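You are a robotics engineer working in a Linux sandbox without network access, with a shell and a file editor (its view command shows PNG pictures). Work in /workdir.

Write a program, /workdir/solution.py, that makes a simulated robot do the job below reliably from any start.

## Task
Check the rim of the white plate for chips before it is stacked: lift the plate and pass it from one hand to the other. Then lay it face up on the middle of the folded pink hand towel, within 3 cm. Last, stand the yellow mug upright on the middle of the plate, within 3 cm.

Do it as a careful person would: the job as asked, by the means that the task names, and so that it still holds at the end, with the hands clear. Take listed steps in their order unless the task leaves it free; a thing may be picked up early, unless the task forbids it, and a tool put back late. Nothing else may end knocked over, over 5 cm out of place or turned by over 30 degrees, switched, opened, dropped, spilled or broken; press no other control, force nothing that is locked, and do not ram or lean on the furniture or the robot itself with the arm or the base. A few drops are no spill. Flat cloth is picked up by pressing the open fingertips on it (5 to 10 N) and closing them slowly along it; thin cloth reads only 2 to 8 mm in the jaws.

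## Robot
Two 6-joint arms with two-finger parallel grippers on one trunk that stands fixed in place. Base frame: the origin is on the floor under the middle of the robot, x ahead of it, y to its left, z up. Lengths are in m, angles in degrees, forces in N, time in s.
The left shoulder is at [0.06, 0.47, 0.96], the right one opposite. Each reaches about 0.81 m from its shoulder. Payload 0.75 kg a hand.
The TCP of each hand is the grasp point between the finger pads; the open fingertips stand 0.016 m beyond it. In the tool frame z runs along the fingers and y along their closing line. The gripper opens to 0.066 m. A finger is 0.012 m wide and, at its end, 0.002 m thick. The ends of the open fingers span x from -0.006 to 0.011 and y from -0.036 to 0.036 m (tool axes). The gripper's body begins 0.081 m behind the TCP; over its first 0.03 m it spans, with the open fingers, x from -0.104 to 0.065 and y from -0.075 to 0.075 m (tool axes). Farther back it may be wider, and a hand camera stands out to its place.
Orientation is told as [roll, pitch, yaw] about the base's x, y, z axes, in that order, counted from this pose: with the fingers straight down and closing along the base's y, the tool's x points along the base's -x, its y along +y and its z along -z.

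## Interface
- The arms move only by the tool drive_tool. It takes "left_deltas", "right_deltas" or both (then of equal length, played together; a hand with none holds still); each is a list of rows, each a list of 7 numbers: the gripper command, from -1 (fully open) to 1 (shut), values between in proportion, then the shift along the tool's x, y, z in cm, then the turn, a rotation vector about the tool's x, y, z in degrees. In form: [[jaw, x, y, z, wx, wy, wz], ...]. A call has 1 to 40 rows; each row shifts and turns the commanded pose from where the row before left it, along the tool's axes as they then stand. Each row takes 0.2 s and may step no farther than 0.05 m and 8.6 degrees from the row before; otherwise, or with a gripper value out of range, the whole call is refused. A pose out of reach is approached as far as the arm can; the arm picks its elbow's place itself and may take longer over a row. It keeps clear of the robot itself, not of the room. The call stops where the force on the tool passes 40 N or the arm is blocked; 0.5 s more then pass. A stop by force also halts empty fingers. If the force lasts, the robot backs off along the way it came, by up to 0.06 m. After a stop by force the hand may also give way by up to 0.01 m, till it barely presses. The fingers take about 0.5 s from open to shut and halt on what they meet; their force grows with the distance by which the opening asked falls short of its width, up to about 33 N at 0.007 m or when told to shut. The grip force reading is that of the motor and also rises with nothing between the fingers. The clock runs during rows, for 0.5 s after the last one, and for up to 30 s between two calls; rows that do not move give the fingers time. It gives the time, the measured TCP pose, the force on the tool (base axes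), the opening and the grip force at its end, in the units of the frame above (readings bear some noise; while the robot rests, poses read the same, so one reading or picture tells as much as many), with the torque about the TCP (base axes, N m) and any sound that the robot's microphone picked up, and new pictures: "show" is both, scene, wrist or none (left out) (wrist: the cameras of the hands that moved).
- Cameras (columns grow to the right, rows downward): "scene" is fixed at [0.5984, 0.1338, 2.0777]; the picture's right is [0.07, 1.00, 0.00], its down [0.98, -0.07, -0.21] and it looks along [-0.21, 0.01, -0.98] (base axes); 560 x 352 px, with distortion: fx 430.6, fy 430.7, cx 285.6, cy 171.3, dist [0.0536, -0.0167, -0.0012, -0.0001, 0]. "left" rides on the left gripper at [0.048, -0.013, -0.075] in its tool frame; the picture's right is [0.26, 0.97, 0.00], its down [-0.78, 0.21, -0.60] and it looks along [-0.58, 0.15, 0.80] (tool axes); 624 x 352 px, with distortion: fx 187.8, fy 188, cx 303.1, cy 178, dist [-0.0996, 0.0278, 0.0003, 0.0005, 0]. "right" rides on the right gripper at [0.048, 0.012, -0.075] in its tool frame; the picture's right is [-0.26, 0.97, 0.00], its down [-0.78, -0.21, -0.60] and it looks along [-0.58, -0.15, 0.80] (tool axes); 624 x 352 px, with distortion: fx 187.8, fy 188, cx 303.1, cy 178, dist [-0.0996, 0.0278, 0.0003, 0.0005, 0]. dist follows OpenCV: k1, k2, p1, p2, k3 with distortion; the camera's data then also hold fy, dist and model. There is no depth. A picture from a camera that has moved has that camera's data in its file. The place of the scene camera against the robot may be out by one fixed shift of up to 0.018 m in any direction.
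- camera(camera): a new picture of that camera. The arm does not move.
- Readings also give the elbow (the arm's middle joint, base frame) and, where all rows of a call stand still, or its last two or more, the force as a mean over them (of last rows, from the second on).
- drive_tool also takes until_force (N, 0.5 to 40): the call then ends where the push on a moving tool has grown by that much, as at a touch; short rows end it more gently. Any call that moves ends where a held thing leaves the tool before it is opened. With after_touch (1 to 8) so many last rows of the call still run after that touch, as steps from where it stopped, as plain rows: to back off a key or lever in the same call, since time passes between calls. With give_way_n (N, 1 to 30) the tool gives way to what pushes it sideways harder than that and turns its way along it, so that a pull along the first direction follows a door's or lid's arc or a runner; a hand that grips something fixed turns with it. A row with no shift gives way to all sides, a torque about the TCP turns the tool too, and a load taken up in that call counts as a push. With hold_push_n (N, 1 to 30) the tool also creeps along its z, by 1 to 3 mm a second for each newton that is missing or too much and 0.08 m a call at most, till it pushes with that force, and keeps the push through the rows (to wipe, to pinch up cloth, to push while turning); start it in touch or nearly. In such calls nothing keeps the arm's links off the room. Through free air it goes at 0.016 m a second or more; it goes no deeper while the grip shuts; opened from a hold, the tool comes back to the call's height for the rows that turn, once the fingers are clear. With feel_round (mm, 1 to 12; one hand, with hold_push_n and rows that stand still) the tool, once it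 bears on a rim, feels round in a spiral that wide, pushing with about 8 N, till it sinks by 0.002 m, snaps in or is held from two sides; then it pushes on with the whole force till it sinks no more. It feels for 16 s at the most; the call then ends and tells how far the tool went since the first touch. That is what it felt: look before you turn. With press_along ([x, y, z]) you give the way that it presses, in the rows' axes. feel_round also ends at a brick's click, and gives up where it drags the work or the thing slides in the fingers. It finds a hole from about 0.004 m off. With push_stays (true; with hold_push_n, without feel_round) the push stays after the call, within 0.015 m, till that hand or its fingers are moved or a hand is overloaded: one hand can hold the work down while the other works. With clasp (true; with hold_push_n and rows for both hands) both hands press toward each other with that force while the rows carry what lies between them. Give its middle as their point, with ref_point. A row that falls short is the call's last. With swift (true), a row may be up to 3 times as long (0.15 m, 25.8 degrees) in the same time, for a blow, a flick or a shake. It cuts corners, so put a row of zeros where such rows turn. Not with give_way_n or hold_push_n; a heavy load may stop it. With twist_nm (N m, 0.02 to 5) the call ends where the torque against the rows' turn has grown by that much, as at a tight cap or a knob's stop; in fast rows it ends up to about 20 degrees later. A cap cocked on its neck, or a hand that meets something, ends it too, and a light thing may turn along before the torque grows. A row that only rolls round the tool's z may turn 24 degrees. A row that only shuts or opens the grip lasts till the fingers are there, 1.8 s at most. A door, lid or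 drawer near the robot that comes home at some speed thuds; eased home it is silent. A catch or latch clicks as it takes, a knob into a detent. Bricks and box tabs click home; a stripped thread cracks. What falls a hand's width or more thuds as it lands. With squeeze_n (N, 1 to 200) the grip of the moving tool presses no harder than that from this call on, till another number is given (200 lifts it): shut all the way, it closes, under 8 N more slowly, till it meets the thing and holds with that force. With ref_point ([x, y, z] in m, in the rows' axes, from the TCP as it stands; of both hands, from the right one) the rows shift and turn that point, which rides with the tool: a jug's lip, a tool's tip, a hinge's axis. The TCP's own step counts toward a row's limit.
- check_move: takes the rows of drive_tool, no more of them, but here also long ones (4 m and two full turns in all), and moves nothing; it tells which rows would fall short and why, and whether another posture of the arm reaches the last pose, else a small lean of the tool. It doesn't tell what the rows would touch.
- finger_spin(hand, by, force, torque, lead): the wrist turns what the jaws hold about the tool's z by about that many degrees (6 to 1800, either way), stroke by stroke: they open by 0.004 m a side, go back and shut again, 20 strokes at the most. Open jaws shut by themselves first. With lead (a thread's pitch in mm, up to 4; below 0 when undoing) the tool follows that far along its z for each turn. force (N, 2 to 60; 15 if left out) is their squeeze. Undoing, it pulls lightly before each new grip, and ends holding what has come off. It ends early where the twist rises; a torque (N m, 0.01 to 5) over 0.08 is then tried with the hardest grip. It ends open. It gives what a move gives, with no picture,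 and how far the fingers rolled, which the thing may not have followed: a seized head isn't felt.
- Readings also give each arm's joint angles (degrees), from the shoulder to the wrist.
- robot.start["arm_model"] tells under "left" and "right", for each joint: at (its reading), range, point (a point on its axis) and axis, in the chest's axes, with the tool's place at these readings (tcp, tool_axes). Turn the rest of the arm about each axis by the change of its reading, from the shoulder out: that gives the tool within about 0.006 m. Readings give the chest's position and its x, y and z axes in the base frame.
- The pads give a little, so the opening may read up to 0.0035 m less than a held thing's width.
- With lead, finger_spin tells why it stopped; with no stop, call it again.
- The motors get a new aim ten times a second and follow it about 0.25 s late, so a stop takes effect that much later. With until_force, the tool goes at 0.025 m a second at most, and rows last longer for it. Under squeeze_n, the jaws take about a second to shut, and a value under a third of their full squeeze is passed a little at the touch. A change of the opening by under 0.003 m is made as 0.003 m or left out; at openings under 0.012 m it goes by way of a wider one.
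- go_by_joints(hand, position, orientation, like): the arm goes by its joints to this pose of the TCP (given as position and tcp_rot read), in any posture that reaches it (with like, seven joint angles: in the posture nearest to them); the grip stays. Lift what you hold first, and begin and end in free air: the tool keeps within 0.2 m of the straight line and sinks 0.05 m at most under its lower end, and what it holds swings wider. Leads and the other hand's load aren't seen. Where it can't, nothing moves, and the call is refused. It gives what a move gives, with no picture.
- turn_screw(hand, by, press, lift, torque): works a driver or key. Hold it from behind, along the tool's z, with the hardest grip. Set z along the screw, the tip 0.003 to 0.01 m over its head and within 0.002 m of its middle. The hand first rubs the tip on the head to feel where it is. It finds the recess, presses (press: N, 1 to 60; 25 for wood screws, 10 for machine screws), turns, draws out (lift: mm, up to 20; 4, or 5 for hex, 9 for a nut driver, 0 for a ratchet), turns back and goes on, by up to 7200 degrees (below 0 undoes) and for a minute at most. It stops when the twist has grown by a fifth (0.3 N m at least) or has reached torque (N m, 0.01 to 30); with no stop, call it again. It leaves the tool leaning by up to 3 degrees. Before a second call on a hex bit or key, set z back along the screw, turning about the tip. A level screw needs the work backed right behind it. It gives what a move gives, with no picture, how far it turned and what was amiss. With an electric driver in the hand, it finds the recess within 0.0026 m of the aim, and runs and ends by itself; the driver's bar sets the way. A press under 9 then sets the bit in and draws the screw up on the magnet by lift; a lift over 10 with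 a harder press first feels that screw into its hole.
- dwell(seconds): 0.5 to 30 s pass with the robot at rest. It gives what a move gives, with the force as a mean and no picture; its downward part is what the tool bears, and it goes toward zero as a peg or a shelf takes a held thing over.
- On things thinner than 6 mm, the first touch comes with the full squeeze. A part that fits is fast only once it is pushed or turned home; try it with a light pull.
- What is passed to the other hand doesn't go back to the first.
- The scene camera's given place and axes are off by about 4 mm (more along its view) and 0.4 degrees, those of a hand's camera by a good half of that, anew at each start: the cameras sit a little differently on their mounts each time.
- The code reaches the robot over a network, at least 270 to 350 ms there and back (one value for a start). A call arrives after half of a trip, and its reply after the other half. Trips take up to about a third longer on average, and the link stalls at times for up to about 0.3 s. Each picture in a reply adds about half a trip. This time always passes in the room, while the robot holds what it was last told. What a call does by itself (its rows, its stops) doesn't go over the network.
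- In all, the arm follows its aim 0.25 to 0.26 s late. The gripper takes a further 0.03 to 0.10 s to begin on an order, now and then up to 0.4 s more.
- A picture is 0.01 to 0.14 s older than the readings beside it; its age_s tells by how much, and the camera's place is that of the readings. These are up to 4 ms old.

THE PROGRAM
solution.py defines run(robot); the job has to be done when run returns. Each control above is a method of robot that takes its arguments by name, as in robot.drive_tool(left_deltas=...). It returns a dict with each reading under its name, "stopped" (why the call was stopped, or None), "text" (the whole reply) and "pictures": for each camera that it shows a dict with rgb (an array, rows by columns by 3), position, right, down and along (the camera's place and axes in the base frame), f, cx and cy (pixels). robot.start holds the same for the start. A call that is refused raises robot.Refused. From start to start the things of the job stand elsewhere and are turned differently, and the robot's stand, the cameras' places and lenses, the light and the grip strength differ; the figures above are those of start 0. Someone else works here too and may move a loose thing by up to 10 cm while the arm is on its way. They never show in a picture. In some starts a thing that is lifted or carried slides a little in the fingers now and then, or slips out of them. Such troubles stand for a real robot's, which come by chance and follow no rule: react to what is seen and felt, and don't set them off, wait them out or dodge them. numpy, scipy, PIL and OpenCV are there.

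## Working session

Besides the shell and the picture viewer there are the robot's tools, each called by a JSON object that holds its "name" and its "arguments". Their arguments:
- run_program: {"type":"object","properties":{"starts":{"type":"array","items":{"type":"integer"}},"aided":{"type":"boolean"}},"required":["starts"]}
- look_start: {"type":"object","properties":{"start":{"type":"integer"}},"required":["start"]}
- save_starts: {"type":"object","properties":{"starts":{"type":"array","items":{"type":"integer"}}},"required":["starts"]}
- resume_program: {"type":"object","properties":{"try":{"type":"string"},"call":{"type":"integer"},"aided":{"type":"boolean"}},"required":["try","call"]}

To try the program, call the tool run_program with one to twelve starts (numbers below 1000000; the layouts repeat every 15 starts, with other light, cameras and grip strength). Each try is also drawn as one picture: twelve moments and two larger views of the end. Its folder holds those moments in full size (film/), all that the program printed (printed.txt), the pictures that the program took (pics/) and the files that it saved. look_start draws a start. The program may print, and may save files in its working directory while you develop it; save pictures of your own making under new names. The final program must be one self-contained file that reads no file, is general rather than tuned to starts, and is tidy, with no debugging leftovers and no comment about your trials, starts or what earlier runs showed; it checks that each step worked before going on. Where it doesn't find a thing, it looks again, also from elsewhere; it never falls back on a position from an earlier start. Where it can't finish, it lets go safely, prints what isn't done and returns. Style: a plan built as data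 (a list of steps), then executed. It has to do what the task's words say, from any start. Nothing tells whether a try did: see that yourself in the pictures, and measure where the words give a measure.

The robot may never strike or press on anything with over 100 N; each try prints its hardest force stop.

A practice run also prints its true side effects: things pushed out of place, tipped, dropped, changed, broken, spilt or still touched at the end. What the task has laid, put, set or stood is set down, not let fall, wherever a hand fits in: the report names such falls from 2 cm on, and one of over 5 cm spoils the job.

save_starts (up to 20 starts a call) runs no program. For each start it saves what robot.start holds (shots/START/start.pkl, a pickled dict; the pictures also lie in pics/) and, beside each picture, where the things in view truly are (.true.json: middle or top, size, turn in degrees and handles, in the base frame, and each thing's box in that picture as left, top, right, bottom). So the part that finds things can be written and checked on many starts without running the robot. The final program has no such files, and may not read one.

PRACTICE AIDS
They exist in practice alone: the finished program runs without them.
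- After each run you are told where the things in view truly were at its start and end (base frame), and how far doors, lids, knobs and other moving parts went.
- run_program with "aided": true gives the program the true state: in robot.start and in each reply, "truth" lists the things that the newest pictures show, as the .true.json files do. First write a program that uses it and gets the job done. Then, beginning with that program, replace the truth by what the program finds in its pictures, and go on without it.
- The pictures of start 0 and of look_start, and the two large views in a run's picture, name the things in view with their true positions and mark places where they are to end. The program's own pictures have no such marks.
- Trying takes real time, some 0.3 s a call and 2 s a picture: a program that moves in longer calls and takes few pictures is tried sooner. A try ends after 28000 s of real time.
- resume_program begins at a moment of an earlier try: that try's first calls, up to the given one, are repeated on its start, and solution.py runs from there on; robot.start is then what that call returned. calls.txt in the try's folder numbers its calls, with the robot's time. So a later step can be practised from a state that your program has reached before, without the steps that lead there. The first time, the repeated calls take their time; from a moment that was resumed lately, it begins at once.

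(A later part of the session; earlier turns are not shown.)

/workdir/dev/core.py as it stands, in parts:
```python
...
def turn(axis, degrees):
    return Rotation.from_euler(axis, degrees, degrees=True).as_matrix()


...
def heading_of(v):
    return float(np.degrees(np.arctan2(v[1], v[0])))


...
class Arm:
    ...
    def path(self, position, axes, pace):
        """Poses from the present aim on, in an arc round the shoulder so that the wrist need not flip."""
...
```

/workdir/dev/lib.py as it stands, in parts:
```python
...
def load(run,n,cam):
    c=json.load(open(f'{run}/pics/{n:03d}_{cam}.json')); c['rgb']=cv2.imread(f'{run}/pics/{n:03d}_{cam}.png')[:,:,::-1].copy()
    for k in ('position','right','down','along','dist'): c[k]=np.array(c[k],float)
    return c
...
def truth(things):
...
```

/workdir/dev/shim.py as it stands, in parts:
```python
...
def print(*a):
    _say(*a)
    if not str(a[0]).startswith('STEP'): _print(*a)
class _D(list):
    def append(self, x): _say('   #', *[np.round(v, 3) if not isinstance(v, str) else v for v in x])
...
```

{"name": "run_program", "arguments": {"starts": [27,28,29,30,31,32,33,34,35,36,37,38], "aided": true}}

```text
start 27: the program ran to its end; ended at 141 s after 97 calls; force stops 0; side effects: none; picture: runs/012_start27/film.png
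truly, at the start (base frame, m): plate middle [0.51, 0.27, 0.967], turned -90.0 degrees; folded hand towel middle [0.47, -0.046, 0.888], turned 105.0 degrees; mug middle [0.456, -0.298, 0.908], turned -90.0 degrees; mug middle [0.47, 0.531, 0.908], turned -90.0 degrees
truly, at the end (base frame, m): plate middle [0.456, -0.051, 0.917], turned -119.0 degrees; folded hand towel middle [0.47, -0.046, 0.883], turned 105.0 degrees; mug middle [0.462, -0.066, 0.958], turned -82.0 degrees; mug middle [0.47, 0.531, 0.908], turned -90.0 degrees; mug middle [0.51, 0.251, 0.908], turned -90.0 degrees; press stud middle [0.64, -0.458, 0.866], turned -90.0 degrees; press stud middle [0.64, -0.522, 0.866], turned -90.0 degrees; press stud middle [0.647, -0.49, 0.866], turned -90.0 degrees; stud press lever middle [0.704, -0.67, 1.127], turned to -0.0 degrees (shut 0.0, open 28.0); rolled socks middle [0.636, -0.32, 0.883]; press stud middle [0.662, -0.514, 0.866], turned -90.0 degrees; stud tray middle [0.67, -0.49, 0.866], turned -90.0 degrees; press stud middle [0.676, -0.479, 0.866], turned -90.0 degrees; press stud middle [0.676, -0.497, 0.866], turned -90.0 degrees; press stud middle [0.678, -0.53, 0.866], turned -90.0 degrees
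truly, parts that move: left bench drawer slides from 0 (shut) to 328 (open) mm: 0 at the start, 0 to 0 on the way, 0 at the end; battery tester contact arm turns from 0 (shut) to 95 (open) degrees: 95 at the start, 95 to 95 on the way, 95 at the end; battery tester test button slides from 0 (shut) to 2 (open) mm: -0 at the start, -0 to -0 on the way, -0 at the end; middle bench drawer slides from 0 (shut) to 328 (open) mm: 0 at the start, 0 to 0 on the way, 0 at the end; stud press lever turns from 0 (shut) to 28 (open) degrees: -0 at the start, -0 to -0 on the way, -0 at the end
lift the mug: the right hand's camera doesn't show the mug's rim
The plate lies 1.6 cm from the towel's middle, the mug stands 1.8 cm from the plate's middle.
Done.

start 28: the program ran to its end; ended at 126 s after 89 calls; force stops 0; side effects: none; picture: runs/012_start28/film.png
truly, at the start (base frame, m): plate middle [0.56, 0.22, 0.967], turned -90.0 degrees; folded hand towel middle [0.459, -0.174, 0.888], turned 89.0 degrees; mug middle [0.494, -0.518, 0.908], turned -90.0 degrees; mug middle [0.52, 0.481, 0.908], turned -90.0 degrees
truly, at the end (base frame, m): plate middle [0.433, -0.175, 0.916], turned -106.0 degrees; folded hand towel middle [0.461, -0.173, 0.882], turned 90.0 degrees; mug middle [0.436, -0.183, 0.956], turned -58.0 degrees; mug middle [0.52, 0.481, 0.908], turned -90.0 degrees; grey thread drawer middle [0.07, -0.784, 1.187], slid to 0.0 (shut 0.0, open 0.117); thimbles drawer middle [0.07, -0.784, 1.103], slid to 0.0 (shut 0.0, open 0.117); mug middle [0.56, 0.201, 0.908], turned -90.0 degrees; curtain rings drawer middle [0.07, -0.784, 1.019], slid to 0.0 (shut 0.0, open 0.117)
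truly, parts that move: left bench drawer slides from 0 (shut) to 328 (open) mm: 0 at the start, 0 to 0 on the way, 0 at the end; battery tester contact arm turns from 0 (shut) to 95 (open) degrees: 95 at the start, 95 to 95 on the way, 95 at the end; battery tester test button slides from 0 (shut) to 2 (open) mm: -0 at the start, -0 to -0 on the way, -0 at the end; middle bench drawer slides from 0 (shut) to 328 (open) mm: 0 at the start, 0 to 0 on the way, 0 at the end; stud press ram slides from 0 (shut) to 46 (open) mm: -0 at the start, -0 to -0 on the way, -0 at the end; stud press lever turns from 0 (shut) to 28 (open) degrees: -0 at the start, -0 to -0 on the way, -0 at the end; grey thread drawer slides from 0 (shut) to 117 (open) mm: 0 at the start, 0 to 0 on the way, 0 at the end; thimbles drawer slides from 0 (shut) to 117 (open) mm: 0 at the start, 0 to 0 on the way, 0 at the end
The plate lies 2.3 cm from the towel's middle, the mug stands 0.9 cm from the plate's middle.
Done.

start 29: the program ran to its end; ended at 113 s after 76 calls; force stops 0; side effects: none; picture: runs/012_start29/film.png
truly, at the start (base frame, m): plate middle [0.51, 0.22, 0.967], turned -90.0 degrees; folded hand towel middle [0.442, -0.012, 0.888], turned 158.0 degrees; mug middle [0.525, -0.552, 0.908], turned -90.0 degrees; mug middle [0.47, 0.481, 0.908], turned -90.0 degrees
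truly, at the end (base frame, m): plate middle [0.436, -0.01, 0.918], turned -111.0 degrees; folded hand towel middle [0.442, -0.012, 0.883], turned 158.0 degrees; mug middle [0.437, -0.02, 0.959], turned -47.0 degrees; mug middle [0.47, 0.481, 0.908], turned -90.0 degrees; mug middle [0.51, 0.201, 0.908], turned -90.0 degrees; rolled socks middle [0.636, -0.37, 0.883]; stud tray middle [0.67, -0.54, 0.866], turned -90.0 degrees; thimbles drawer middle [0.02, -0.784, 1.103], slid to 0.0 (shut 0.0, open 0.117); grey thread drawer middle [0.02, -0.784, 1.187], slid to 0.0 (shut 0.0, open 0.117); stud press lever middle [0.704, -0.72, 1.127], turned to -0.0 degrees (shut 0.0, open 28.0)
truly, parts that move: left bench drawer slides from 0 (shut) to 328 (open) mm: 0 at the start, 0 to 0 on the way, 0 at the end; battery tester contact arm turns from 0 (shut) to 95 (open) degrees: 95 at the start, 95 to 95 on the way, 95 at the end; battery tester test button slides from 0 (shut) to 2 (open) mm: -0 at the start, -0 to -0 on the way, -0 at the end; middle bench drawer slides from 0 (shut) to 328 (open) mm: 0 at the start, 0 to 0 on the way, 0 at the end; stud press ram slides from 0 (shut) to 46 (open) mm: -0 at the start, -0 to -0 on the way, -0 at the end; thimbles drawer slides from 0 (shut) to 117 (open) mm: 0 at the start, 0 to 0 on the way, 0 at the end; grey thread drawer slides from 0 (shut) to 117 (open) mm: 0 at the start, 0 to 0 on the way, 0 at the end; stud press lever turns from 0 (shut) to 28 (open) degrees: -0 at the start, -0 to -0 on the way, -0 at the end
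The plate lies 0.2 cm from the towel's middle, the mug stands 1.3 cm from the plate's middle.
Done.

start 30: the program ran to its end; ended at 119 s after 84 calls; force stops 0; side effects: none; picture: runs/012_start30/film.png
truly, at the start (base frame, m): plate middle [0.56, 0.27, 0.967], turned -90.0 degrees; folded hand towel middle [0.476, 0.07, 0.888], turned -174.0 degrees; mug middle [0.462, -0.3, 0.908], turned -90.0 degrees; thread spool middle [0.051, -0.705, 1.192], turned -90.0 degrees; grey thread drawer middle [0.07, -0.734, 1.187], slid to 0.0 (shut 0.0, open 0.117); thimbles drawer middle [0.07, -0.734, 1.103], slid to 0.0 (shut 0.0, open 0.117); white buttons drawer middle [0.07, -0.734, 1.271], slid to 0.0 (shut 0.0, open 0.117); curtain rings drawer middle [0.07, -0.734, 1.019], slid to 0.0 (shut 0.0, open 0.117); mug middle [0.52, 0.531, 0.908], turned -90.0 degrees; pink thread drawer middle [-0.03, -0.734, 1.187], slid to 0.0 (shut 0.0, open 0.117); chalk drawer middle [-0.03, -0.734, 1.103], slid to 0.0 (shut 0.0, open 0.117); toggles drawer middle [-0.03, -0.734, 1.019], slid to 0.0 (shut 0.0, open 0.117)
truly, at the end (base frame, m): plate middle [0.483, 0.073, 0.917], turned -107.0 degrees; folded hand towel middle [0.476, 0.07, 0.883], turned -174.0 degrees; mug middle [0.482, 0.061, 0.958], turned -52.0 degrees; mug middle [0.52, 0.531, 0.908], turned -90.0 degrees; thread spool middle [0.051, -0.705, 1.192], turned -90.0 degrees; thimbles drawer middle [0.07, -0.734, 1.103], slid to 0.0 (shut 0.0, open 0.117); grey thread drawer middle [0.07, -0.734, 1.187], slid to 0.0 (shut 0.0, open 0.117); mug middle [0.56, 0.251, 0.908], turned -90.0 degrees; curtain rings drawer middle [0.07, -0.734, 1.019], slid to 0.0 (shut 0.0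, open 0.117); white buttons drawer middle [0.07, -0.734, 1.271], slid to 0.0 (shut 0.0, open 0.117)
truly, parts that move: grey thread drawer slides from 0 (shut) to 117 (open) mm: 0 at the start, 0 to 0 on the way, 0 at the end; thimbles drawer slides from 0 (shut) to 117 (open) mm: 0 at the start, 0 to 0 on the way, 0 at the end; white buttons drawer slides from 0 (shut) to 117 (open) mm: 0 at the start, 0 to 0 on the way, 0 at the end; curtain rings drawer slides from 0 (shut) to 117 (open) mm: 0 at the start, 0 to 0 on the way, 0 at the end; pink thread drawer slides from 0 (shut) to 117 (open) mm: 0 at the start, 0 to 0 on the way, 0 at the end; chalk drawer slides from 0 (shut) to 117 (open) mm: 0 at the start, 0 to 0 on the way, 0 at the end; toggles drawer slides from 0 (shut) to 117 (open) mm: 0 at the start, 0 to 0 on the way, 0 at the end; left bench drawer slides from 0 (shut) to 328 (open) mm: 0 at the start, 0 to 0 on the way, 0 at the end
The plate lies 1.2 cm from the towel's middle, the mug stands 1.3 cm from the plate's middle.
Done.

start 31: the program ran to its end; ended at 113 s after 81 calls; force stops 0; side effects: none; picture: runs/012_start31/film.png
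truly, at the start (base frame, m): plate middle [0.56, 0.27, 0.967], turned -90.0 degrees; folded hand towel middle [0.48, 0.055, 0.888], turned 168.0 degrees; mug middle [0.479, -0.273, 0.908], turned -90.0 degrees; grey thread drawer middle [0.07, -0.734, 1.187], slid to 0.0 (shut 0.0, open 0.117); thimbles drawer middle [0.07, -0.734, 1.103], slid to 0.0 (shut 0.0, open 0.117); curtain rings drawer middle [0.07, -0.734, 1.019], slid to 0.0 (shut 0.0, open 0.117); mug middle [0.52, 0.531, 0.908], turned -90.0 degrees; pink thread drawer middle [-0.03, -0.734, 1.187], slid to 0.0 (shut 0.0, open 0.117); chalk drawer middle [-0.03, -0.734, 1.103], slid to 0.0 (shut 0.0, open 0.117); toggles drawer middle [-0.03, -0.734, 1.019], slid to 0.0 (shut 0.0, open 0.117)
truly, at the end (base frame, m): plate middle [0.468, 0.048, 0.919], turned -113.0 degrees; folded hand towel middle [0.48, 0.055, 0.884], turned 168.0 degrees; mug middle [0.464, 0.034, 0.96], turned -58.0 degrees; mug middle [0.52, 0.531, 0.908], turned -90.0 degrees; thimbles drawer middle [0.07, -0.734, 1.103], slid to 0.0 (shut 0.0, open 0.117); grey thread drawer middle [0.07, -0.734, 1.187], slid to 0.0 (shut 0.0, open 0.117); mug middle [0.56, 0.251, 0.908], turned -90.0 degrees
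truly, parts that move: grey thread drawer slides from 0 (shut) to 117 (open) mm: 0 at the start, 0 to 0 on the way, 0 at the end; thimbles drawer slides from 0 (shut) to 117 (open) mm: 0 at the start, 0 to 0 on the way, 0 at the end; curtain rings drawer slides from 0 (shut) to 117 (open) mm: 0 at the start, 0 to 0 on the way, 0 at the end; pink thread drawer slides from 0 (shut) to 117 (open) mm: 0 at the start, 0 to 0 on the way, 0 at the end; chalk drawer slides from 0 (shut) to 117 (open) mm: 0 at the start, 0 to 0 on the way, 0 at the end; toggles drawer slides from 0 (shut) to 117 (open) mm: 0 at the start, 0 to 0 on the way, 0 at the end; left bench drawer slides from 0 (shut) to 328 (open) mm: 0 at the start, 0 to 0 on the way, 0 at the end; battery tester contact arm turns from 0 (shut) to 95 (open) degrees: 95 at the start, 95 to 95 on the way, 95 at the end
The plate lies 0.9 cm from the towel's middle, the mug stands 1.4 cm from the plate's middle.
Done.

start 32: the program ran to its end; ended at 114 s after 78 calls; force stops 0; side effects: none; picture: runs/012_start32/film.png
truly, at the start (base frame, m): plate middle [0.46, 0.27, 0.967], turned -90.0 degrees; folded hand towel middle [0.456, -0.045, 0.888], turned 82.0 degrees; mug middle [0.319, -0.337, 0.908], turned -90.0 degrees; mug middle [0.46, 0.251, 0.908], turned -90.0 degrees; rechargeable battery middle [0.613, -0.106, 0.871], turned 17.0 degrees; rechargeable battery middle [0.608, -0.19, 0.871], turned -174.0 degrees
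truly, at the end (base frame, m): plate middle [0.458, -0.034, 0.918], turned -124.0 degrees; folded hand towel middle [0.456, -0.045, 0.883], turned 82.0 degrees; mug middle [0.456, -0.039, 0.958], turned -81.0 degrees; mug middle [0.42, 0.531, 0.908], turned -90.0 degrees; mug middle [0.46, 0.251, 0.908], turned -90.0 degrees; stud press lever middle [0.654, -0.67, 1.127], turned to -0.0 degrees (shut 0.0, open 28.0); press stud middle [0.59, -0.458, 0.866], turned -90.0 degrees; press stud middle [0.59, -0.522, 0.866], turned -90.0 degrees; press stud middle [0.597, -0.49, 0.866], turned -90.0 degrees; rolled socks middle [0.586, -0.32, 0.883]; stud tray middle [0.62, -0.49, 0.866], turned -90.0 degrees; press stud middle [0.626, -0.479, 0.866], turned -90.0 degrees; press stud middle [0.626, -0.497, 0.866], turned -90.0 degrees; press stud middle [0.64, -0.515, 0.866], turned -90.0 degrees; press stud middle [0.651, -0.495, 0.866], turned -90.0 degrees; press stud middle [0.646, -0.536, 0.866], turned -90.0 degrees
truly, parts that move: left bench drawer slides from 0 (shut) to 328 (open) mm: 0 at the start, 0 to 0 on the way, 0 at the end; battery tester contact arm turns from 0 (shut) to 95 (open) degrees: 95 at the start, 95 to 95 on the way, 95 at the end; battery tester test button slides from 0 (shut) to 2 (open) mm: -0 at the start, -0 to -0 on the way, -0 at the end; middle bench drawer slides from 0 (shut) to 328 (open) mm: 0 at the start, 0 to 0 on the way, 0 at the end; right bench drawer slides from 0 (shut) to 328 (open) mm: 0 at the start, 0 to 0 on the way, 0 at the end; stud press lever turns from 0 (shut) to 28 (open) degrees: -0 at the start, -0 to -0 on the way, -0 at the end
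The plate lies 1.0 cm from the towel's middle, the mug stands 1.4 cm from the plate's middle.
Done.

start 33: the program ran to its end; ended at 112 s after 78 calls; force stops 0; side effects: none; picture: runs/012_start33/film.png
truly, at the start (base frame, m): plate middle [0.51, 0.32, 0.967], turned -90.0 degrees; folded hand towel middle [0.455, 0.055, 0.888], turned -172.0 degrees; mug middle [0.492, -0.306, 0.908], turned -90.0 degrees; mug middle [0.47, 0.581, 0.908], turned -90.0 degrees; stud press lever middle [0.704, -0.62, 1.127], turned to -0.0 degrees (shut 0.0, open 28.0)
truly, at the end (base frame, m): plate middle [0.448, 0.05, 0.917], turned -109.0 degrees; folded hand towel middle [0.455, 0.055, 0.883], turned -172.0 degrees; mug middle [0.443, 0.031, 0.958], turned -76.0 degrees; mug middle [0.47, 0.581, 0.908], turned -90.0 degrees; mug middle [0.51, 0.301, 0.908], turned -90.0 degrees; stud press lever middle [0.704, -0.62, 1.127], turned to -0.0 degrees (shut 0.0, open 28.0); stud tray middle [0.67, -0.44, 0.866], turned -90.0 degrees; rolled socks middle [0.636, -0.27, 0.883]
truly, parts that move: stud press lever turns from 0 (shut) to 28 (open) degrees: -0 at the start, -0 to -0 on the way, -0 at the end; left bench drawer slides from 0 (shut) to 328 (open) mm: 0 at the start, 0 to 0 on the way, 0 at the end; battery tester contact arm turns from 0 (shut) to 95 (open) degrees: 95 at the start, 95 to 95 on the way, 95 at the end; middle bench drawer slides from 0 (shut) to 328 (open) mm: 0 at the start, 0 to 0 on the way, 0 at the end; battery tester test button slides from 0 (shut) to 2 (open) mm: -0 at the start, -0 to -0 on the way, -0 at the end
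The plate lies 0.7 cm from the towel's middle, the mug stands 2.1 cm from the plate's middle.
Done.

start 34: the program ran to its end; ended at 127 s after 82 calls; force stops 0; side effects: none; picture: runs/012_start34/film.png
truly, at the start (base frame, m): plate middle [0.46, 0.22, 0.967], turned -90.0 degrees; folded hand towel middle [0.396, -0.128, 0.888], turned 84.0 degrees; mug middle [0.51, -0.53, 0.908], turned -90.0 degrees; mug middle [0.46, 0.201, 0.908], turned -90.0 degrees; rechargeable battery middle [0.608, -0.24, 0.871], turned -174.0 degrees; rechargeable battery middle [0.613, -0.156, 0.871], turned 17.0 degrees; rolled socks middle [0.586, -0.37, 0.883]; rechargeable battery middle [0.626, -0.198, 0.871], turned -76.0 degrees; rechargeable battery middle [0.642, -0.242, 0.871], turned 135.0 degrees; battery tray middle [0.64, -0.2, 0.87], turned -90.0 degrees
truly, at the end (base frame, m): plate middle [0.396, -0.131, 0.918], turned -122.0 degrees; folded hand towel middle [0.396, -0.128, 0.883], turned 84.0 degrees; mug middle [0.404, -0.135, 0.958], turned -43.0 degrees; mug middle [0.42, 0.481, 0.908], turned -90.0 degrees; rolled socks middle [0.586, -0.37, 0.883]; mug middle [0.46, 0.201, 0.908], turned -90.0 degrees; press stud middle [0.59, -0.508, 0.866], turned -90.0 degrees; press stud middle [0.597, -0.54, 0.866], turned -90.0 degrees; press stud middle [0.59, -0.572, 0.866], turned -90.0 degrees; felt pads drawer middle [0.47, -0.805, 1.311], slid to 0.0 (shut 0.0, open 0.105); press stud middle [0.612, -0.564, 0.866], turned -90.0 degrees; stud tray middle [0.62, -0.54, 0.866], turned -90.0 degrees; press stud middle [0.626, -0.529, 0.866], turned -90.0 degrees; stud press lever middle [0.654, -0.72, 1.127], turned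 to -0.0 degrees (shut 0.0, open 28.0); press stud middle [0.626, -0.547, 0.866], turned -90.0 degrees; press stud middle [0.64, -0.493, 0.866], turned -90.0 degrees
truly, parts that move: left bench drawer slides from 0 (shut) to 328 (open) mm: 0 at the start, 0 to 0 on the way, 0 at the end; battery tester contact arm turns from 0 (shut) to 95 (open) degrees: 95 at the start, 95 to 95 on the way, 95 at the end; battery tester test button slides from 0 (shut) to 2 (open) mm: -0 at the start, -0 to -0 on the way, -0 at the end; middle bench drawer slides from 0 (shut) to 328 (open) mm: 0 at the start, 0 to 0 on the way, 0 at the end; felt pads drawer slides from 0 (shut) to 105 (open) mm: 0 at the start, 0 to 0 on the way, 0 at the end; stud press lever turns from 0 (shut) to 28 (open) degrees: -0 at the start, -0 to -0 on the way, -0 at the end
The plate lies 0.8 cm from the towel's middle, the mug stands 0.8 cm from the plate's middle.
Done.

start 35: the program ran to its end; ended at 150 s after 108 calls; force stops 0; side effects: none; picture: runs/012_start35/film.png
truly, at the start (base frame, m): plate middle [0.51, 0.27, 0.967], turned -90.0 degrees; folded hand towel middle [0.478, -0.077, 0.888], turned 121.0 degrees; mug middle [0.38, -0.408, 0.908], turned -90.0 degrees; mug middle [0.47, 0.531, 0.908], turned -90.0 degrees
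truly, at the end (base frame, m): plate middle [0.48, -0.069, 0.917], turned -119.0 degrees; folded hand towel middle [0.478, -0.077, 0.883], turned 121.0 degrees; mug middle [0.491, -0.069, 0.958], turned -50.0 degrees; mug middle [0.47, 0.531, 0.908], turned -90.0 degrees; mug middle [0.51, 0.251, 0.908], turned -90.0 degrees; grey thread drawer middle [0.02, -0.734, 1.187], slid to 0.0 (shut 0.0, open 0.117); thimbles drawer middle [0.02, -0.734, 1.103], slid to 0.0 (shut 0.0, open 0.117); press stud middle [0.64, -0.458, 0.866], turned -90.0 degrees; press stud middle [0.64, -0.522, 0.866], turned -90.0 degrees; press stud middle [0.647, -0.49, 0.866], turned -90.0 degrees; stud press lever middle [0.704, -0.67, 1.127], turned to -0.0 degrees (shut 0.0, open 28.0); rolled socks middle [0.635, -0.32, 0.883]; curtain rings drawer middle [0.02, -0.734, 1.019], slid to 0.0 (shut 0.0, open 0.117); press stud middle [0.662, -0.514, 0.866], turned -90.0 degrees; stud tray middle [0.67, -0.49, 0.866], turned -90.0 degrees; press stud middle [0.676, -0.479, 0.866], turned -90.0 degrees
truly, parts that move: left bench drawer slides from 0 (shut) to 328 (open) mm: 0 at the start, 0 to 0 on the way, 0 at the end; battery tester contact arm turns from 0 (shut) to 95 (open) degrees: 95 at the start, 95 to 95 on the way, 95 at the end; battery tester test button slides from 0 (shut) to 2 (open) mm: -0 at the start, -0 to -0 on the way, -0 at the end; middle bench drawer slides from 0 (shut) to 328 (open) mm: 0 at the start, 0 to 0 on the way, 0 at the end; right bench drawer slides from 0 (shut) to 328 (open) mm: 0 at the start, 0 to 0 on the way, 0 at the end; thimbles drawer slides from 0 (shut) to 117 (open) mm: 0 at the start, 0 to 0 on the way, 0 at the end; grey thread drawer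 slides from 0 (shut) to 117 (open) mm: 0 at the start, 0 to 0 on the way, 0 at the end; curtain rings drawer slides from 0 (shut) to 117 (open) mm: 0 at the start, 0 to 0 on the way, 0 at the end
stand the mug on the plate: the right hand lost its load
The plate lies 1.1 cm from the towel's middle, the mug stands 1.2 cm from the plate's middle.
Done.

start 36: the program ran to its end; ended at 136 s after 92 calls; force stops 0; side effects: none; picture: runs/012_start36/film.png
truly, at the start (base frame, m): plate middle [0.46, 0.27, 0.967], turned -90.0 degrees; folded hand towel middle [0.39, -0.029, 0.888], turned -110.0 degrees; mug middle [0.51, -0.45, 0.908], turned -90.0 degrees; mug middle [0.46, 0.251, 0.908], turned -90.0 degrees; rechargeable battery middle [0.613, -0.106, 0.871], turned 17.0 degrees
truly, at the end (base frame, m): plate middle [0.396, -0.027, 0.917], turned -114.0 degrees; folded hand towel middle [0.39, -0.029, 0.883], turned -110.0 degrees; mug middle [0.408, -0.035, 0.958], turned -45.0 degrees; mug middle [0.42, 0.531, 0.908], turned -90.0 degrees; mug middle [0.46, 0.251, 0.908], turned -90.0 degrees; press stud middle [0.59, -0.458, 0.866], turned -90.0 degrees; stud press lever middle [0.654, -0.67, 1.127], turned to -0.0 degrees (shut 0.0, open 28.0); press stud middle [0.59, -0.522, 0.866], turned -90.0 degrees; press stud middle [0.597, -0.49, 0.866], turned -90.0 degrees; rolled socks middle [0.585, -0.32, 0.883]; press stud middle [0.612, -0.514, 0.866], turned -90.0 degrees; stud tray middle [0.62, -0.49, 0.866], turned -90.0 degrees; press stud middle [0.626, -0.479, 0.866], turned -90.0 degrees; press stud middle [0.626, -0.497, 0.866], turned -90.0 degrees; press stud middle [0.627, -0.53, 0.866], turned -90.0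 degrees; press stud middle [0.64, -0.443, 0.866], turned -90.0 degrees
truly, parts that move: left bench drawer slides from 0 (shut) to 328 (open) mm: 0 at the start, 0 to 0 on the way, 0 at the end; battery tester contact arm turns from 0 (shut) to 95 (open) degrees: 95 at the start, 95 to 95 on the way, 95 at the end; battery tester test button slides from 0 (shut) to 2 (open) mm: -0 at the start, -0 to -0 on the way, -0 at the end; middle bench drawer slides from 0 (shut) to 328 (open) mm: 0 at the start, 0 to 0 on the way, 0 at the end; stud press lever turns from 0 (shut) to 28 (open) degrees: -0 at the start, -0 to -0 on the way, -0 at the end
lift the mug: the right hand's camera doesn't show the mug's rim
The plate lies 0.9 cm from the towel's middle, the mug stands 1.2 cm from the plate's middle.
Done.

start 37: the program ran to its end; ended at 198 s after 158 calls; force stops 0; side effects: mug tipped; picture: runs/012_start37/film.png
truly, at the start (base frame, m): plate middle [0.51, 0.27, 0.967], turned -90.0 degrees; folded hand towel middle [0.483, -0.125, 0.888], turned -5.0 degrees; mug middle [0.382, -0.433, 0.908], turned -90.0 degrees; mug middle [0.47, 0.531, 0.908], turned -90.0 degrees
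truly, at the end (base frame, m): plate middle [0.483, -0.118, 0.917], turned -123.0 degrees; folded hand towel middle [0.484, -0.124, 0.883], turned -6.0 degrees; mug middle [0.516, -0.135, 0.944], turned -37.0 degrees; mug middle [0.47, 0.531, 0.908], turned -90.0 degrees; mug middle [0.51, 0.251, 0.908], turned -90.0 degrees; grey thread drawer middle [0.02, -0.734, 1.187], slid to 0.0 (shut 0.0, open 0.117); thimbles drawer middle [0.02, -0.734, 1.103], slid to 0.0 (shut 0.0, open 0.117); press stud middle [0.64, -0.522, 0.866], turned -90.0 degrees; stud press lever middle [0.704, -0.67, 1.127], turned to -0.0 degrees (shut 0.0, open 28.0); rolled socks middle [0.635, -0.32, 0.883]; stud tray middle [0.67, -0.49, 0.866], turned -90.0 degrees
truly, parts that move: left bench drawer slides from 0 (shut) to 328 (open) mm: 0 at the start, 0 to 0 on the way, 0 at the end; battery tester contact arm turns from 0 (shut) to 95 (open) degrees: 95 at the start, 95 to 95 on the way, 95 at the end; battery tester test button slides from 0 (shut) to 2 (open) mm: -0 at the start, -0 to -0 on the way, -0 at the end; middle bench drawer slides from 0 (shut) to 328 (open) mm: 0 at the start, 0 to 0 on the way, 0 at the end; right bench drawer slides from 0 (shut) to 328 (open) mm: 0 at the start, 0 to 0 on the way, 0 at the end; thimbles drawer slides from 0 (shut) to 117 (open) mm: 0 at the start, 0 to 0 on the way, 0 at the end; grey thread drawer slides from 0 (shut) to 117 (open) mm: 0 at the start, 0 to 0 on the way, 0 at the end; curtain rings drawer slides from 0 (shut) to 117 (open) mm: 0 at the start, 0 to 0 on the way, 0 at the end
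stand the mug on the plate: the right hand lost its load
lift the mug: the upright mug is not to be seen
lift the mug: the upright mug is not to be seen
lift the mug: the upright mug is not to be seen
lift the mug: the upright mug is not to be seen
Not done: lift the mug; stand the mug on the plate

start 38: the program ran to its end; ended at 124 s after 81 calls; force stops 0; side effects: none; picture: runs/012_start38/film.png
truly, at the start (base frame, m): plate middle [0.51, 0.27, 0.967], turned -90.0 degrees; folded hand towel middle [0.439, -0.129, 0.888], turned 97.0 degrees; mug middle [0.507, -0.383, 0.908], turned -90.0 degrees; mug middle [0.51, 0.251, 0.908], turned -90.0 degrees
truly, at the end (base frame, m): plate middle [0.434, -0.119, 0.918], turned -116.0 degrees; folded hand towel middle [0.439, -0.129, 0.883], turned 97.0 degrees; mug middle [0.435, -0.134, 0.958], turned -78.0 degrees; mug middle [0.47, 0.531, 0.908], turned -90.0 degrees; mug middle [0.51, 0.251, 0.908], turned -90.0 degrees; stud press lever middle [0.704, -0.67, 1.127], turned to -0.0 degrees (shut 0.0, open 28.0); rolled socks middle [0.635, -0.32, 0.883]; stud tray middle [0.67, -0.49, 0.866], turned -90.0 degrees
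truly, parts that move: left bench drawer slides from 0 (shut) to 328 (open) mm: 0 at the start, 0 to 0 on the way, 0 at the end; battery tester contact arm turns from 0 (shut) to 95 (open) degrees: 95 at the start, 95 to 95 on the way, 95 at the end; middle bench drawer slides from 0 (shut) to 328 (open) mm: 0 at the start, 0 to 0 on the way, 0 at the end; battery tester test button slides from 0 (shut) to 2 (open) mm: -0 at the start, -0 to -0 on the way, -0 at the end; stud press lever turns from 0 (shut) to 28 (open) degrees: -0 at the start, -0 to -0 on the way, -0 at the end
The plate lies 0.7 cm from the towel's middle, the mug stands 1.5 cm from the plate's middle.
Done.
```

```bash
cd /workdir/dev; python summ.py '012_*'
```

```text
012_start27 P [-13  7] axis [5 1] box [ -7 -15] tw [0 0] ptilt 9 mtilt 1 MUGMOVED0.07 seen .89 .87 .63 .77 .65 .54 .60 .81 .0 .80 .73 .49 lgap4.2-5.3 rgap3.7-5.0 Fmax 30
012_start28 P [-24 15] axis [-1 11] box [-2 -8] tw [2 0] ptilt 11 mtilt 3 seen .83 .64 .64 .64 .84 .83 .61 .87 .68 .47 lgap4.1-6.2 rgap3.5-4.9 Fmax 22
012_start29 P [-2 6] axis [-5 12] box [-7 -7] tw [0 0] ptilt 5 mtilt 2 seen .73 .67 .62 .83 .73 .63 .89 .64 .35 lgap3.7-3.7 rgap4.3-4.7 Fmax 30
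012_start30 P [ 7 -4] axis [-5 12] box [-10 -7] tw [0 0] ptilt 5 mtilt 14 seen .85 .65 .59 .63 .86 .76 .59 .72 .67 .35 lgap3.9-4.2 rgap3.6-4.5 Fmax 33
012_start31 P [-13  5] axis [-7 13] box [-13 -6] tw [0 0] ptilt 9 mtilt 4 MUGMOVED0.08 seen .79 .66 .66 .8 .71 .58 .83 .62 .39 lgap3.7-4.4 rgap3.7-5.6 Fmax 26
012_start32 P [9 6] axis [ 7 13] box [-5 -2] tw [0 0] ptilt 9 mtilt 3 seen .85 .74 .60 .84 .83 .54 .85 .75 .33 lgap3.8-4.3 rgap3.8-5.5 Fmax 31
012_start33 P [-8 3] axis [-6 8] box [-18 -7] tw [0 0] ptilt 8 mtilt 4 seen .95 .70 .62 .71 .70 .52 .83 .66 .23 lgap4.0-4.7 rgap3.7-5.0 Fmax 31
012_start34 P [-2 -2] axis [ 2 11] box [ 3 -9] tw [0 0] ptilt 4 mtilt 3 seen .85 .70 .66 .86 .72 .60 .64 .80 .71 .42 lgap3.6-3.7 rgap3.7-5.3 Fmax 20
012_start35 P [7 4] axis [ 9 12] box [ 8 -8] tw [0 0] ptilt 6 mtilt 3 MUGMOVED0.06 seen .84 .59 .65 .65 .9 .74 .60 .9 .79 .86 .76 .50 lgap4.0-4.3 rgap0.0-5.0 Fmax 29 STOP@69
012_start36 P [ 5 -4] axis [4 5] box [ 1 -14] tw [0 0] ptilt 5 mtilt 2 MUGMOVED0.09 seen .72 .63 .59 .75 .75 .66 .85 .16 .83 .79 .53 lgap3.8-5.9 rgap3.8-4.6 Fmax 31
012_start37 P [3 5] axis [ 10 -15] box [ 15 -34] tw [1 0] ptilt 4 mtilt 89 seen .71 .62 .6 .86 .63 .53 .61 .65 .66 lgap3.6-3.9 rgap0.0-5.3 Fmax 27 STOP@68
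012_start38 P [ 3 11] axis [0 5] box [ -9 -12] tw [0 0] ptilt 8 mtilt 3 seen .76 .56 .54 .8 .73 .59 .60 .74 .77 .45 lgap4.1-4.1 rgap4.1-5.2 Fmax 26
```

```bash
cd /workdir/dev; for s in 35 37; do echo == $s; grep -B16 -A8 'lost its load' ../runs/012_start$s/trace.txt | grep -v '# lean' | cut -c1-260; done; echo; sed -n '/STEP lay/,/STEP lift the mug/p' ../runs/012_start28/trace.txt | cut -c1-170
```

```text
== 35
   # spotmug [ 0.39  -0.449  0.953] [ 3.848 -1.59 ] 0.9
   # handle 0.8 275
62 dr r 86.1 [0.3814,-0.4126,0.9855] [2.0,-15.7,9.4] [-7,1,1] 0.04 0.1 [-14,121,3,57,-2] 
63 cam right P[0.479,-0.069,0.922]y-119.0t0 F[0.478,-0.077,0.885]y121.0t0 M[0.39,-0.467,0.908]y-87.0t0
   # spotmug [ 0.39  -0.449  0.954] [ 4.547 -1.789] 0.792
   # handle 0.6 275
64 dr r 88.6 [0.3818,-0.4127,0.9469] [2.5,-15.7,9.1] [1,0,7] 0.04 0.0 [-11,126,4,49,-3] 
65 dr r 89.6 [0.3828,-0.4127,0.9408] [2.4,-15.7,9.0] [2,-1,7] 0.04 0.1 [-10,127,4,48,-3] 
66 dr r 91.2 [0.3829,-0.4128,0.94] [2.2,-15.6,9.6] [-2,-2,4] 0.005 33.3 [-10,127,3,48,-3] 
67 dr r 93.2 [0.3792,-0.4115,0.9796] [2.7,-13.2,9.5] [1,0,-13] 0.0047 33.2 [-12,120,3,59,-3] 
   # STEP stand the mug on the plate
68 cam scene P[0.479,-0.069,0.922]y-119.0t0 F[0.478,-0.077,0.885]y121.0t0 M[0.382,-0.464,0.944]y-90.0t3
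   # plate 0.996 1.0
69 dr r 96.1 [0.4021,-0.3397,0.9911] [2.6,-15.0,20.0] [-1,-1,0] 0.0 25.5 [-6,112,3,60,-2] stopped in row 5 (right hand): the held thing left the tool; the commanded pose is now the measured one
stand the mug on the plate: the right hand lost its load
70 dr l 97.5 [0.3319,0.47,1.1446] [-0.1,-3.9,0.2] [5,0,5] 0.0659 0.1 [-17,92,0,102,0] 
71 dr r 98.9 [0.4021,-0.3397,0.9911] [2.6,-15.0,20.0] [-1,0,0] 0.0 26.2 [-6,112,3,60,-2] 
72 dr r 100.5 [0.4021,-0.3398,0.9911] [2.5,-15.0,20.0] [3,0,1] 0.0202 0.0 [-6,112,3,60,-2] 
73 dr r 102.5 [0.3902,-0.3443,1.0302] [2.6,-13.8,20.3] [1,1,-10] 0.0202 0.1 [-10,108,3,68,-2] 
74 dr r 103.9 [0.3906,-0.345,1.0603] [2.6,-13.8,20.3] [1,0,-9] 0.0202 0.1 [-10,102,3,74,-2] 
75 go r 105.5 [0.3342,-0.4682,1.1394] [0.2,-3.2,0.5] [1,1,-9] 0.0202 0.1 [-16,92,0,101,0] 
   # STEP lift the mug
76 cam scene P[0.479,-0.069,0.922]y-119.0t0 F[0.478,-0.077,0.885]y121.0t0 M[0.397,-0.394,0.908]y-91.0t0
== 37
   # spotmug [ 0.386 -0.415  0.959] [2.275 3.126] 0.667
   # handle 0.644 275
61 dr r 86.5 [0.3741,-0.3797,0.9485] [-2.6,-8.9,16.5] [0,2,7] 0.0396 0.1 [-7,121,-3,58,3] 
62 dr r 87.5 [0.3751,-0.3809,0.9418] [-2.5,-9.0,16.5] [1,2,7] 0.0396 0.0 [-7,122,-3,56,3] 
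63 dr r 89.1 [0.3753,-0.3814,0.9415] [-2.6,-8.9,16.6] [-2,0,6] 0.0036 31.9 [-7,122,-3,56,2] 
64 dr r 91.1 [0.3723,-0.3814,0.9823] [-2.4,-6.4,16.2] [3,2,-12] 0.0053 30.9 [-8,115,-3,67,2] 
   # STEP stand the mug on the plate
65 cam scene P[0.483,-0.119,0.921]y-123.0t0 F[0.484,-0.124,0.885]y-6.0t0 M[0.374,-0.432,0.921]y-93.0t4
   # plate 0.996 1.0
66 dr r 93.7 [0.388,-0.2917,0.9928] [-2.2,-8.1,29.0] [-12,-8,-7] 0.0035 31.9 [-1,105,-2,68,2] 
67 dr r 95.5 [0.3903,-0.2884,1.0496] [-2.4,-6.6,29.2] [-1,-2,-10] 0.0035 32.5 [-1,94,-3,81,1] 
68 dr r 99.3 [0.4183,-0.1201,1.0605] [-2.3,-8.1,44.8] [8,8,7] 0.0 24.9 [24,57,-2,91,0] stopped in row 12 (right hand): the held thing left the tool; the commanded pose is now the measured one
stand the mug on the plate: the right hand lost its load
69 dr l 100.7 [0.3319,0.4699,1.145] [0.1,-3.9,0.1] [-1,2,-2] 0.066 0.0 [-17,92,0,102,0] 
70 dr r 102.1 [0.4182,-0.1201,1.0601] [-2.3,-8.1,44.9] [6,6,4] 0.0 25.0 [24,57,-2,91,0] 
71 dr r 103.7 [0.4178,-0.1198,1.06] [-2.2,-8.1,44.8] [2,4,2] 0.02 0.0 [24,57,-2,91,0] 
72 dr r 105.5 [0.4113,-0.1268,1.1147] [-2.2,-8.8,44.6] [-15,-18,-14] 0.02 0.1 [25,45,-2,102,0] 
73 go r 107.4 [0.3362,-0.4695,1.1432] [-0.1,-3.7,0.1] [14,1,7] 0.02 0.1 [-16,91,0,101,0] 
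   # STEP lift the mug
74 cam scene P[0.483,-0.118,0.917]y-123.0t0 F[0.484,-0.124,0.883]y-6.0t0 M[0.516,-0.135,0.944]y-37.0t89
   # mug on plate 0.413

   # STEP lay the plate on the towel
32 cam scene P[0.557,-0.108,0.992]y-113.0t10 F[0.459,-0.174,0.888]y89.0t0 M[0.494,-0.518,0.908]y-90.0t0
   # mug 0.831 0.683
   # handle 0.774 270
   # approach 0.0 0 0.0
33 dr r 51.7 [0.3774,-0.2405,1.0421] [76.9,0.0,-54.1] [13,7,-9] 0.0049 22.1 [-20,146,0,-23,90] 
34 cam scene P[0.434,-0.16,1.034]y-112.0t5 F[0.459,-0.174,0.888]y89.0t0 M[0.494,-0.518,0.908]y-90.0t0
   # plate 0.927 0.975
   # offset [24.061 -8.169 -0.   ]
   # strayed cm2 0.0
35 dr r 54.8 [0.3996,-0.248,0.9878] [78.0,0.0,-53.9] [0,2,6] 0.0049 22.2 [-7,148,-9,-40,96] 
36 cam scene P[0.452,-0.162,0.98]y-111.0t4 F[0.459,-0.174,0.888]y89.0t0 M[0.494,-0.518,0.908]y-90.0t0
   # plate 0.929 0.95
   # offset [ 6.034 -5.672 -0.   ]
   # strayed cm2 0.0
37 dr r 57.3 [0.4077,-0.2517,0.9579] [78.0,0.1,-53.9] [1,4,6] 0.0049 22.2 [1,149,-10,-48,95] 
38 dr r 58.3 [0.408,-0.2513,0.9535] [78.0,0.2,-53.8] [2,2,6] 0.0049 21.4 [2,149,-10,-49,95] 
39 dr r 59.3 [0.4084,-0.2516,0.9497] [78.0,0.3,-53.8] [2,2,7] 0.0049 22.2 [3,149,-10,-50,95] 
40 dr r 60.4 [0.4083,-0.2513,0.9462] [78.0,0.2,-53.8] [2,2,7] 0.0049 21.9 [4,149,-10,-51,95] 
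41 dr r 61.3 [0.4083,-0.2519,0.9422] [78.0,0.2,-53.9] [2,1,7] 0.0049 21.9 [5,149,-10,-52,94] 
42 dr r 62.3 [0.4081,-0.2519,0.9384] [78.1,0.2,-53.8] [3,1,8] 0.0049 21.7 [6,149,-10,-54,94] 
43 dr r 63.4 [0.408,-0.252,0.9358] [78.3,0.4,-53.9] [2,1,8] 0.0046 21.7 [7,149,-10,-55,94] 
44 dr r 64.4 [0.4084,-0.2519,0.9323] [78.4,0.5,-53.9] [2,1,7] 0.0043 21.7 [8,149,-9,-56,94] 
45 dr r 65.4 [0.4085,-0.252,0.9301] [78.8,0.6,-54.0] [0,0,9] 0.0043 21.9 [9,149,-9,-57,94] 
46 dr r 66.4 [0.4091,-0.2524,0.927] [79.0,0.5,-54.1] [-6,-4,14] 0.0041 21.7 [10,149,-9,-58,94] 
47 dr r 67.4 [0.409,-0.2523,0.9234] [79.0,0.5,-54.1] [-1,2,9] 0.0038 22.2 [11,149,-9,-59,94] 
48 dr r 68.4 [0.4095,-0.2526,0.9201] [79.2,0.4,-54.1] [-3,-2,8] 0.0038 21.9 [12,149,-9,-61,93] 
49 dr r 69.4 [0.4098,-0.2528,0.9174] [79.5,0.4,-54.2] [-2,-2,10] 0.0038 21.9 [13,149,-9,-62,93] 
50 dr r 70.4 [0.4099,-0.2529,0.9146] [79.6,0.3,-54.2] [-5,-3,12] 0.0038 22.1 [14,149,-9,-63,93] 
51 dr r 72.0 [0.4106,-0.2526,0.9145] [79.9,-0.2,-54.0] [0,-2,10] 0.0149 0.1 [14,149,-9,-63,92] 
52 dr r 74.6 [0.3792,-0.2733,0.9176] [78.5,0.3,-53.9] [9,8,-8] 0.0165 1.4 [9,157,-10,-64,93] 
53 dr r 76.2 [0.3713,-0.2784,0.9457] [78.0,0.4,-53.9] [8,6,-15] 0.0162 0.3 [-2,158,-12,-54,95] 
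54 dr r 78.6 [0.3704,-0.28,1.0549] [77.6,0.6,-54.0] [3,-2,-11] 0.0159 0.1 [-28,149,-28,-21,115] 
55 cam scene P[0.434,-0.176,0.927]y-107.0t0 F[0.461,-0.173,0.888]y90.0t0 M[0.494,-0.518,0.908]y-90.0t0
   # plate 0.996 0.992
   # offset [22.661  8.011 -0.   ]
   # strayed cm2 0.0
   # STEP lift the mug
```

View /workdir/runs/012_start37/film.png

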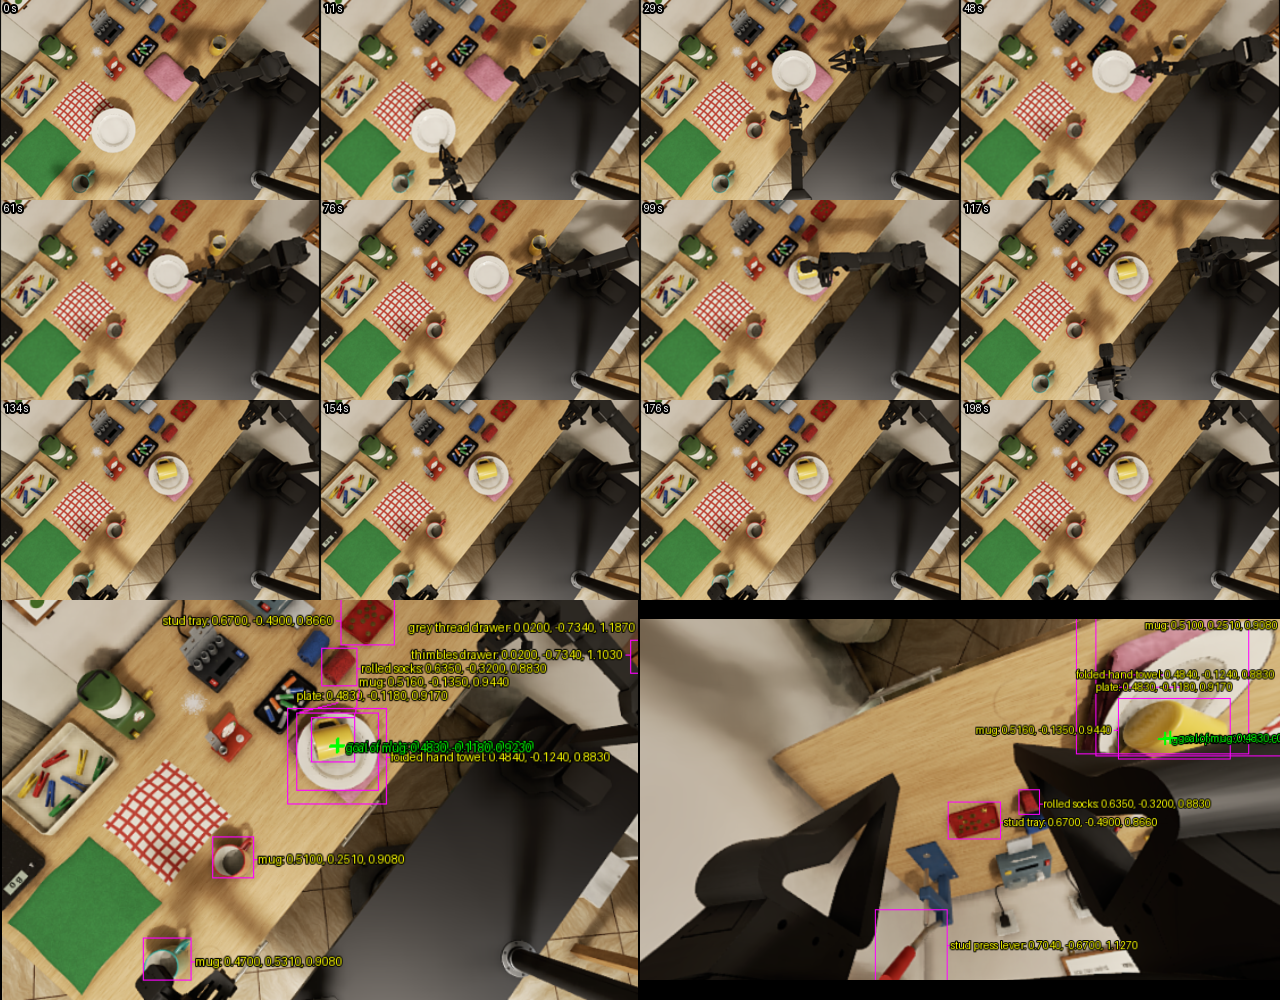

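```bash
cd /workdir/dev; cat > s2.py <<'EOF'
import sys,glob,re; sys.path.insert(0,'/workdir/dev')
from lib import *
from core import turn, heading_of
for run in sorted(sum([glob.glob('/workdir/runs/'+g) for g in sys.argv[1:]],[])):
    try: L=pickle.load(open(f'{run}/log.pkl','rb'))
    except Exception: continue
    last=None; rel=None; Tb=None; out=[run.split('/')[-1]]; zs=[]
    for n,name,kw,r in L:
        if name=='camera':
            if 'truth' not in r: continue
            T=truth(r['truth'])
            if rel is None: Tb,pb=T,last and np.array(last['right_position'])
            else:
                Z=turn('z',-heading_of(T['towel']-[.06,-.47,0]))
                drag=Z@(T['plate']-(Tb['plate']+rel-pb))
                out+=['z',rel[2],'drag',np.round(drag[:2]*1e3),'rim-tcp',round((Tb['plate'][2]-pb[2])*1e3),'tilt',Tb['ptilt'],'D',round(np.hypot(*(T['towel'][:2]-[.06,-.47])),2),'after',*zs[:2]]; break
        else:
            if rel is None and last and last['right_gripper_force']>10 and r['right_gripper_force']<10: rel=np.array(last['right_position'])
            if rel is not None: zs.append((round(r['right_position'][2],3),r['right_gripper_force']))
            last=r
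    print(*out)
EOF
python s2.py '010_*' '012_*'
```

```text
010_start15 z 0.9244 drag [-1. -0.] rim-tcp 11 tilt 1 D 0.68 after (0.928, 0.1) (0.922, 0.1)
010_start16 z 0.9304 drag [-6.  0.] rim-tcp 10 tilt 3 D 0.67 after (0.93, 0.1) (0.929, 0.1)
010_start17 z 0.9216 drag [-1.  8.] rim-tcp 19 tilt 2 D 0.58 after (0.92, 0.0) (0.923, 0.0)
010_start18 z 0.94 drag [-3.  0.] rim-tcp 2 tilt 7 D 0.66 after (0.94, 0.1) (0.936, 0.0)
010_start19 z 0.9299 drag [-7.  5.] rim-tcp -1 tilt 3 D 0.48 after (0.93, 0.0) (0.935, 0.1)
010_start20 z 0.9338 drag [ 4. -3.] rim-tcp 19 tilt 16 D 0.57 after (0.934, 0.9) (0.936, 0.1)
010_start21 z 0.9302 drag [-1. -0.] rim-tcp 6 tilt 2 D 0.55 after (0.936, 0.1) (0.934, 0.1)
010_start22 z 0.9353 drag [ 1. -3.] rim-tcp 4 tilt 5 D 0.55 after (0.934, 0.0) (0.938, 0.1)
010_start23 z 0.9196 drag [-10.  -0.] rim-tcp 15 tilt 3 D 0.52 after (0.919, 0.0) (0.924, 1.0)
010_start24 z 0.9359 drag [-9.  2.] rim-tcp 5 tilt 2 D 0.63 after (0.936, 0.2) (0.935, 0.6)
010_start25 z 0.9307 drag [0. 4.] rim-tcp 5 tilt 2 D 0.6 after (0.93, 0.0) (0.936, 0.1)
010_start26 z 0.942 drag [-6.  0.] rim-tcp -5 tilt 4 D 0.61 after (0.941, 0.0) (0.939, 0.0)
012_start27 z 0.9234 drag [-17.   2.] rim-tcp 11 tilt 1 D 0.59 after (0.921, 0.1) (0.923, 0.1)
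012_start28 z 0.9146 drag [-28.  10.] rim-tcp 4 tilt 4 D 0.5 after (0.914, 0.1) (0.918, 1.4)
012_start29 z 0.9235 drag [-7.  1.] rim-tcp 20 tilt 5 D 0.6 after (0.923, 0.0) (0.924, 0.1)
012_start30 z 0.9233 drag [-1. -1.] rim-tcp 19 tilt 5 D 0.68 after (0.925, 0.1) (0.916, 0.1)
012_start31 z 0.9319 drag [-12.   0.] rim-tcp -2 tilt 5 D 0.67 after (0.931, 0.1) (0.928, 0.1)
012_start32 z 0.9253 drag [-1.  6.] rim-tcp 19 tilt 8 D 0.58 after (0.926, 0.0) (0.925, 0.0)
012_start33 z 0.936 drag [-9.  2.] rim-tcp -6 tilt 7 D 0.66 after (0.935, 0.0) (0.93, 0.0)
012_start34 z 0.9359 drag [-2. -6.] rim-tcp -4 tilt 1 D 0.48 after (0.934, 0.2) (0.941, 0.0)
012_start35 z 0.9212 drag [-5.  2.] rim-tcp 22 tilt 6 D 0.57 after (0.92, 0.1) (0.921, 0.1)
012_start36 z 0.934 drag [ 1. -0.] rim-tcp 7 tilt 3 D 0.55 after (0.937, 0.0) (0.937, 0.1)
012_start37 z 0.9276 drag [-3. -4.] rim-tcp 10 tilt 4 D 0.55 after (0.928, 0.1) (0.927, 0.0)
012_start38 z 0.9267 drag [-10.   0.] rim-tcp 13 tilt 3 D 0.51 after (0.926, 0.0) (0.929, 0.1)
```

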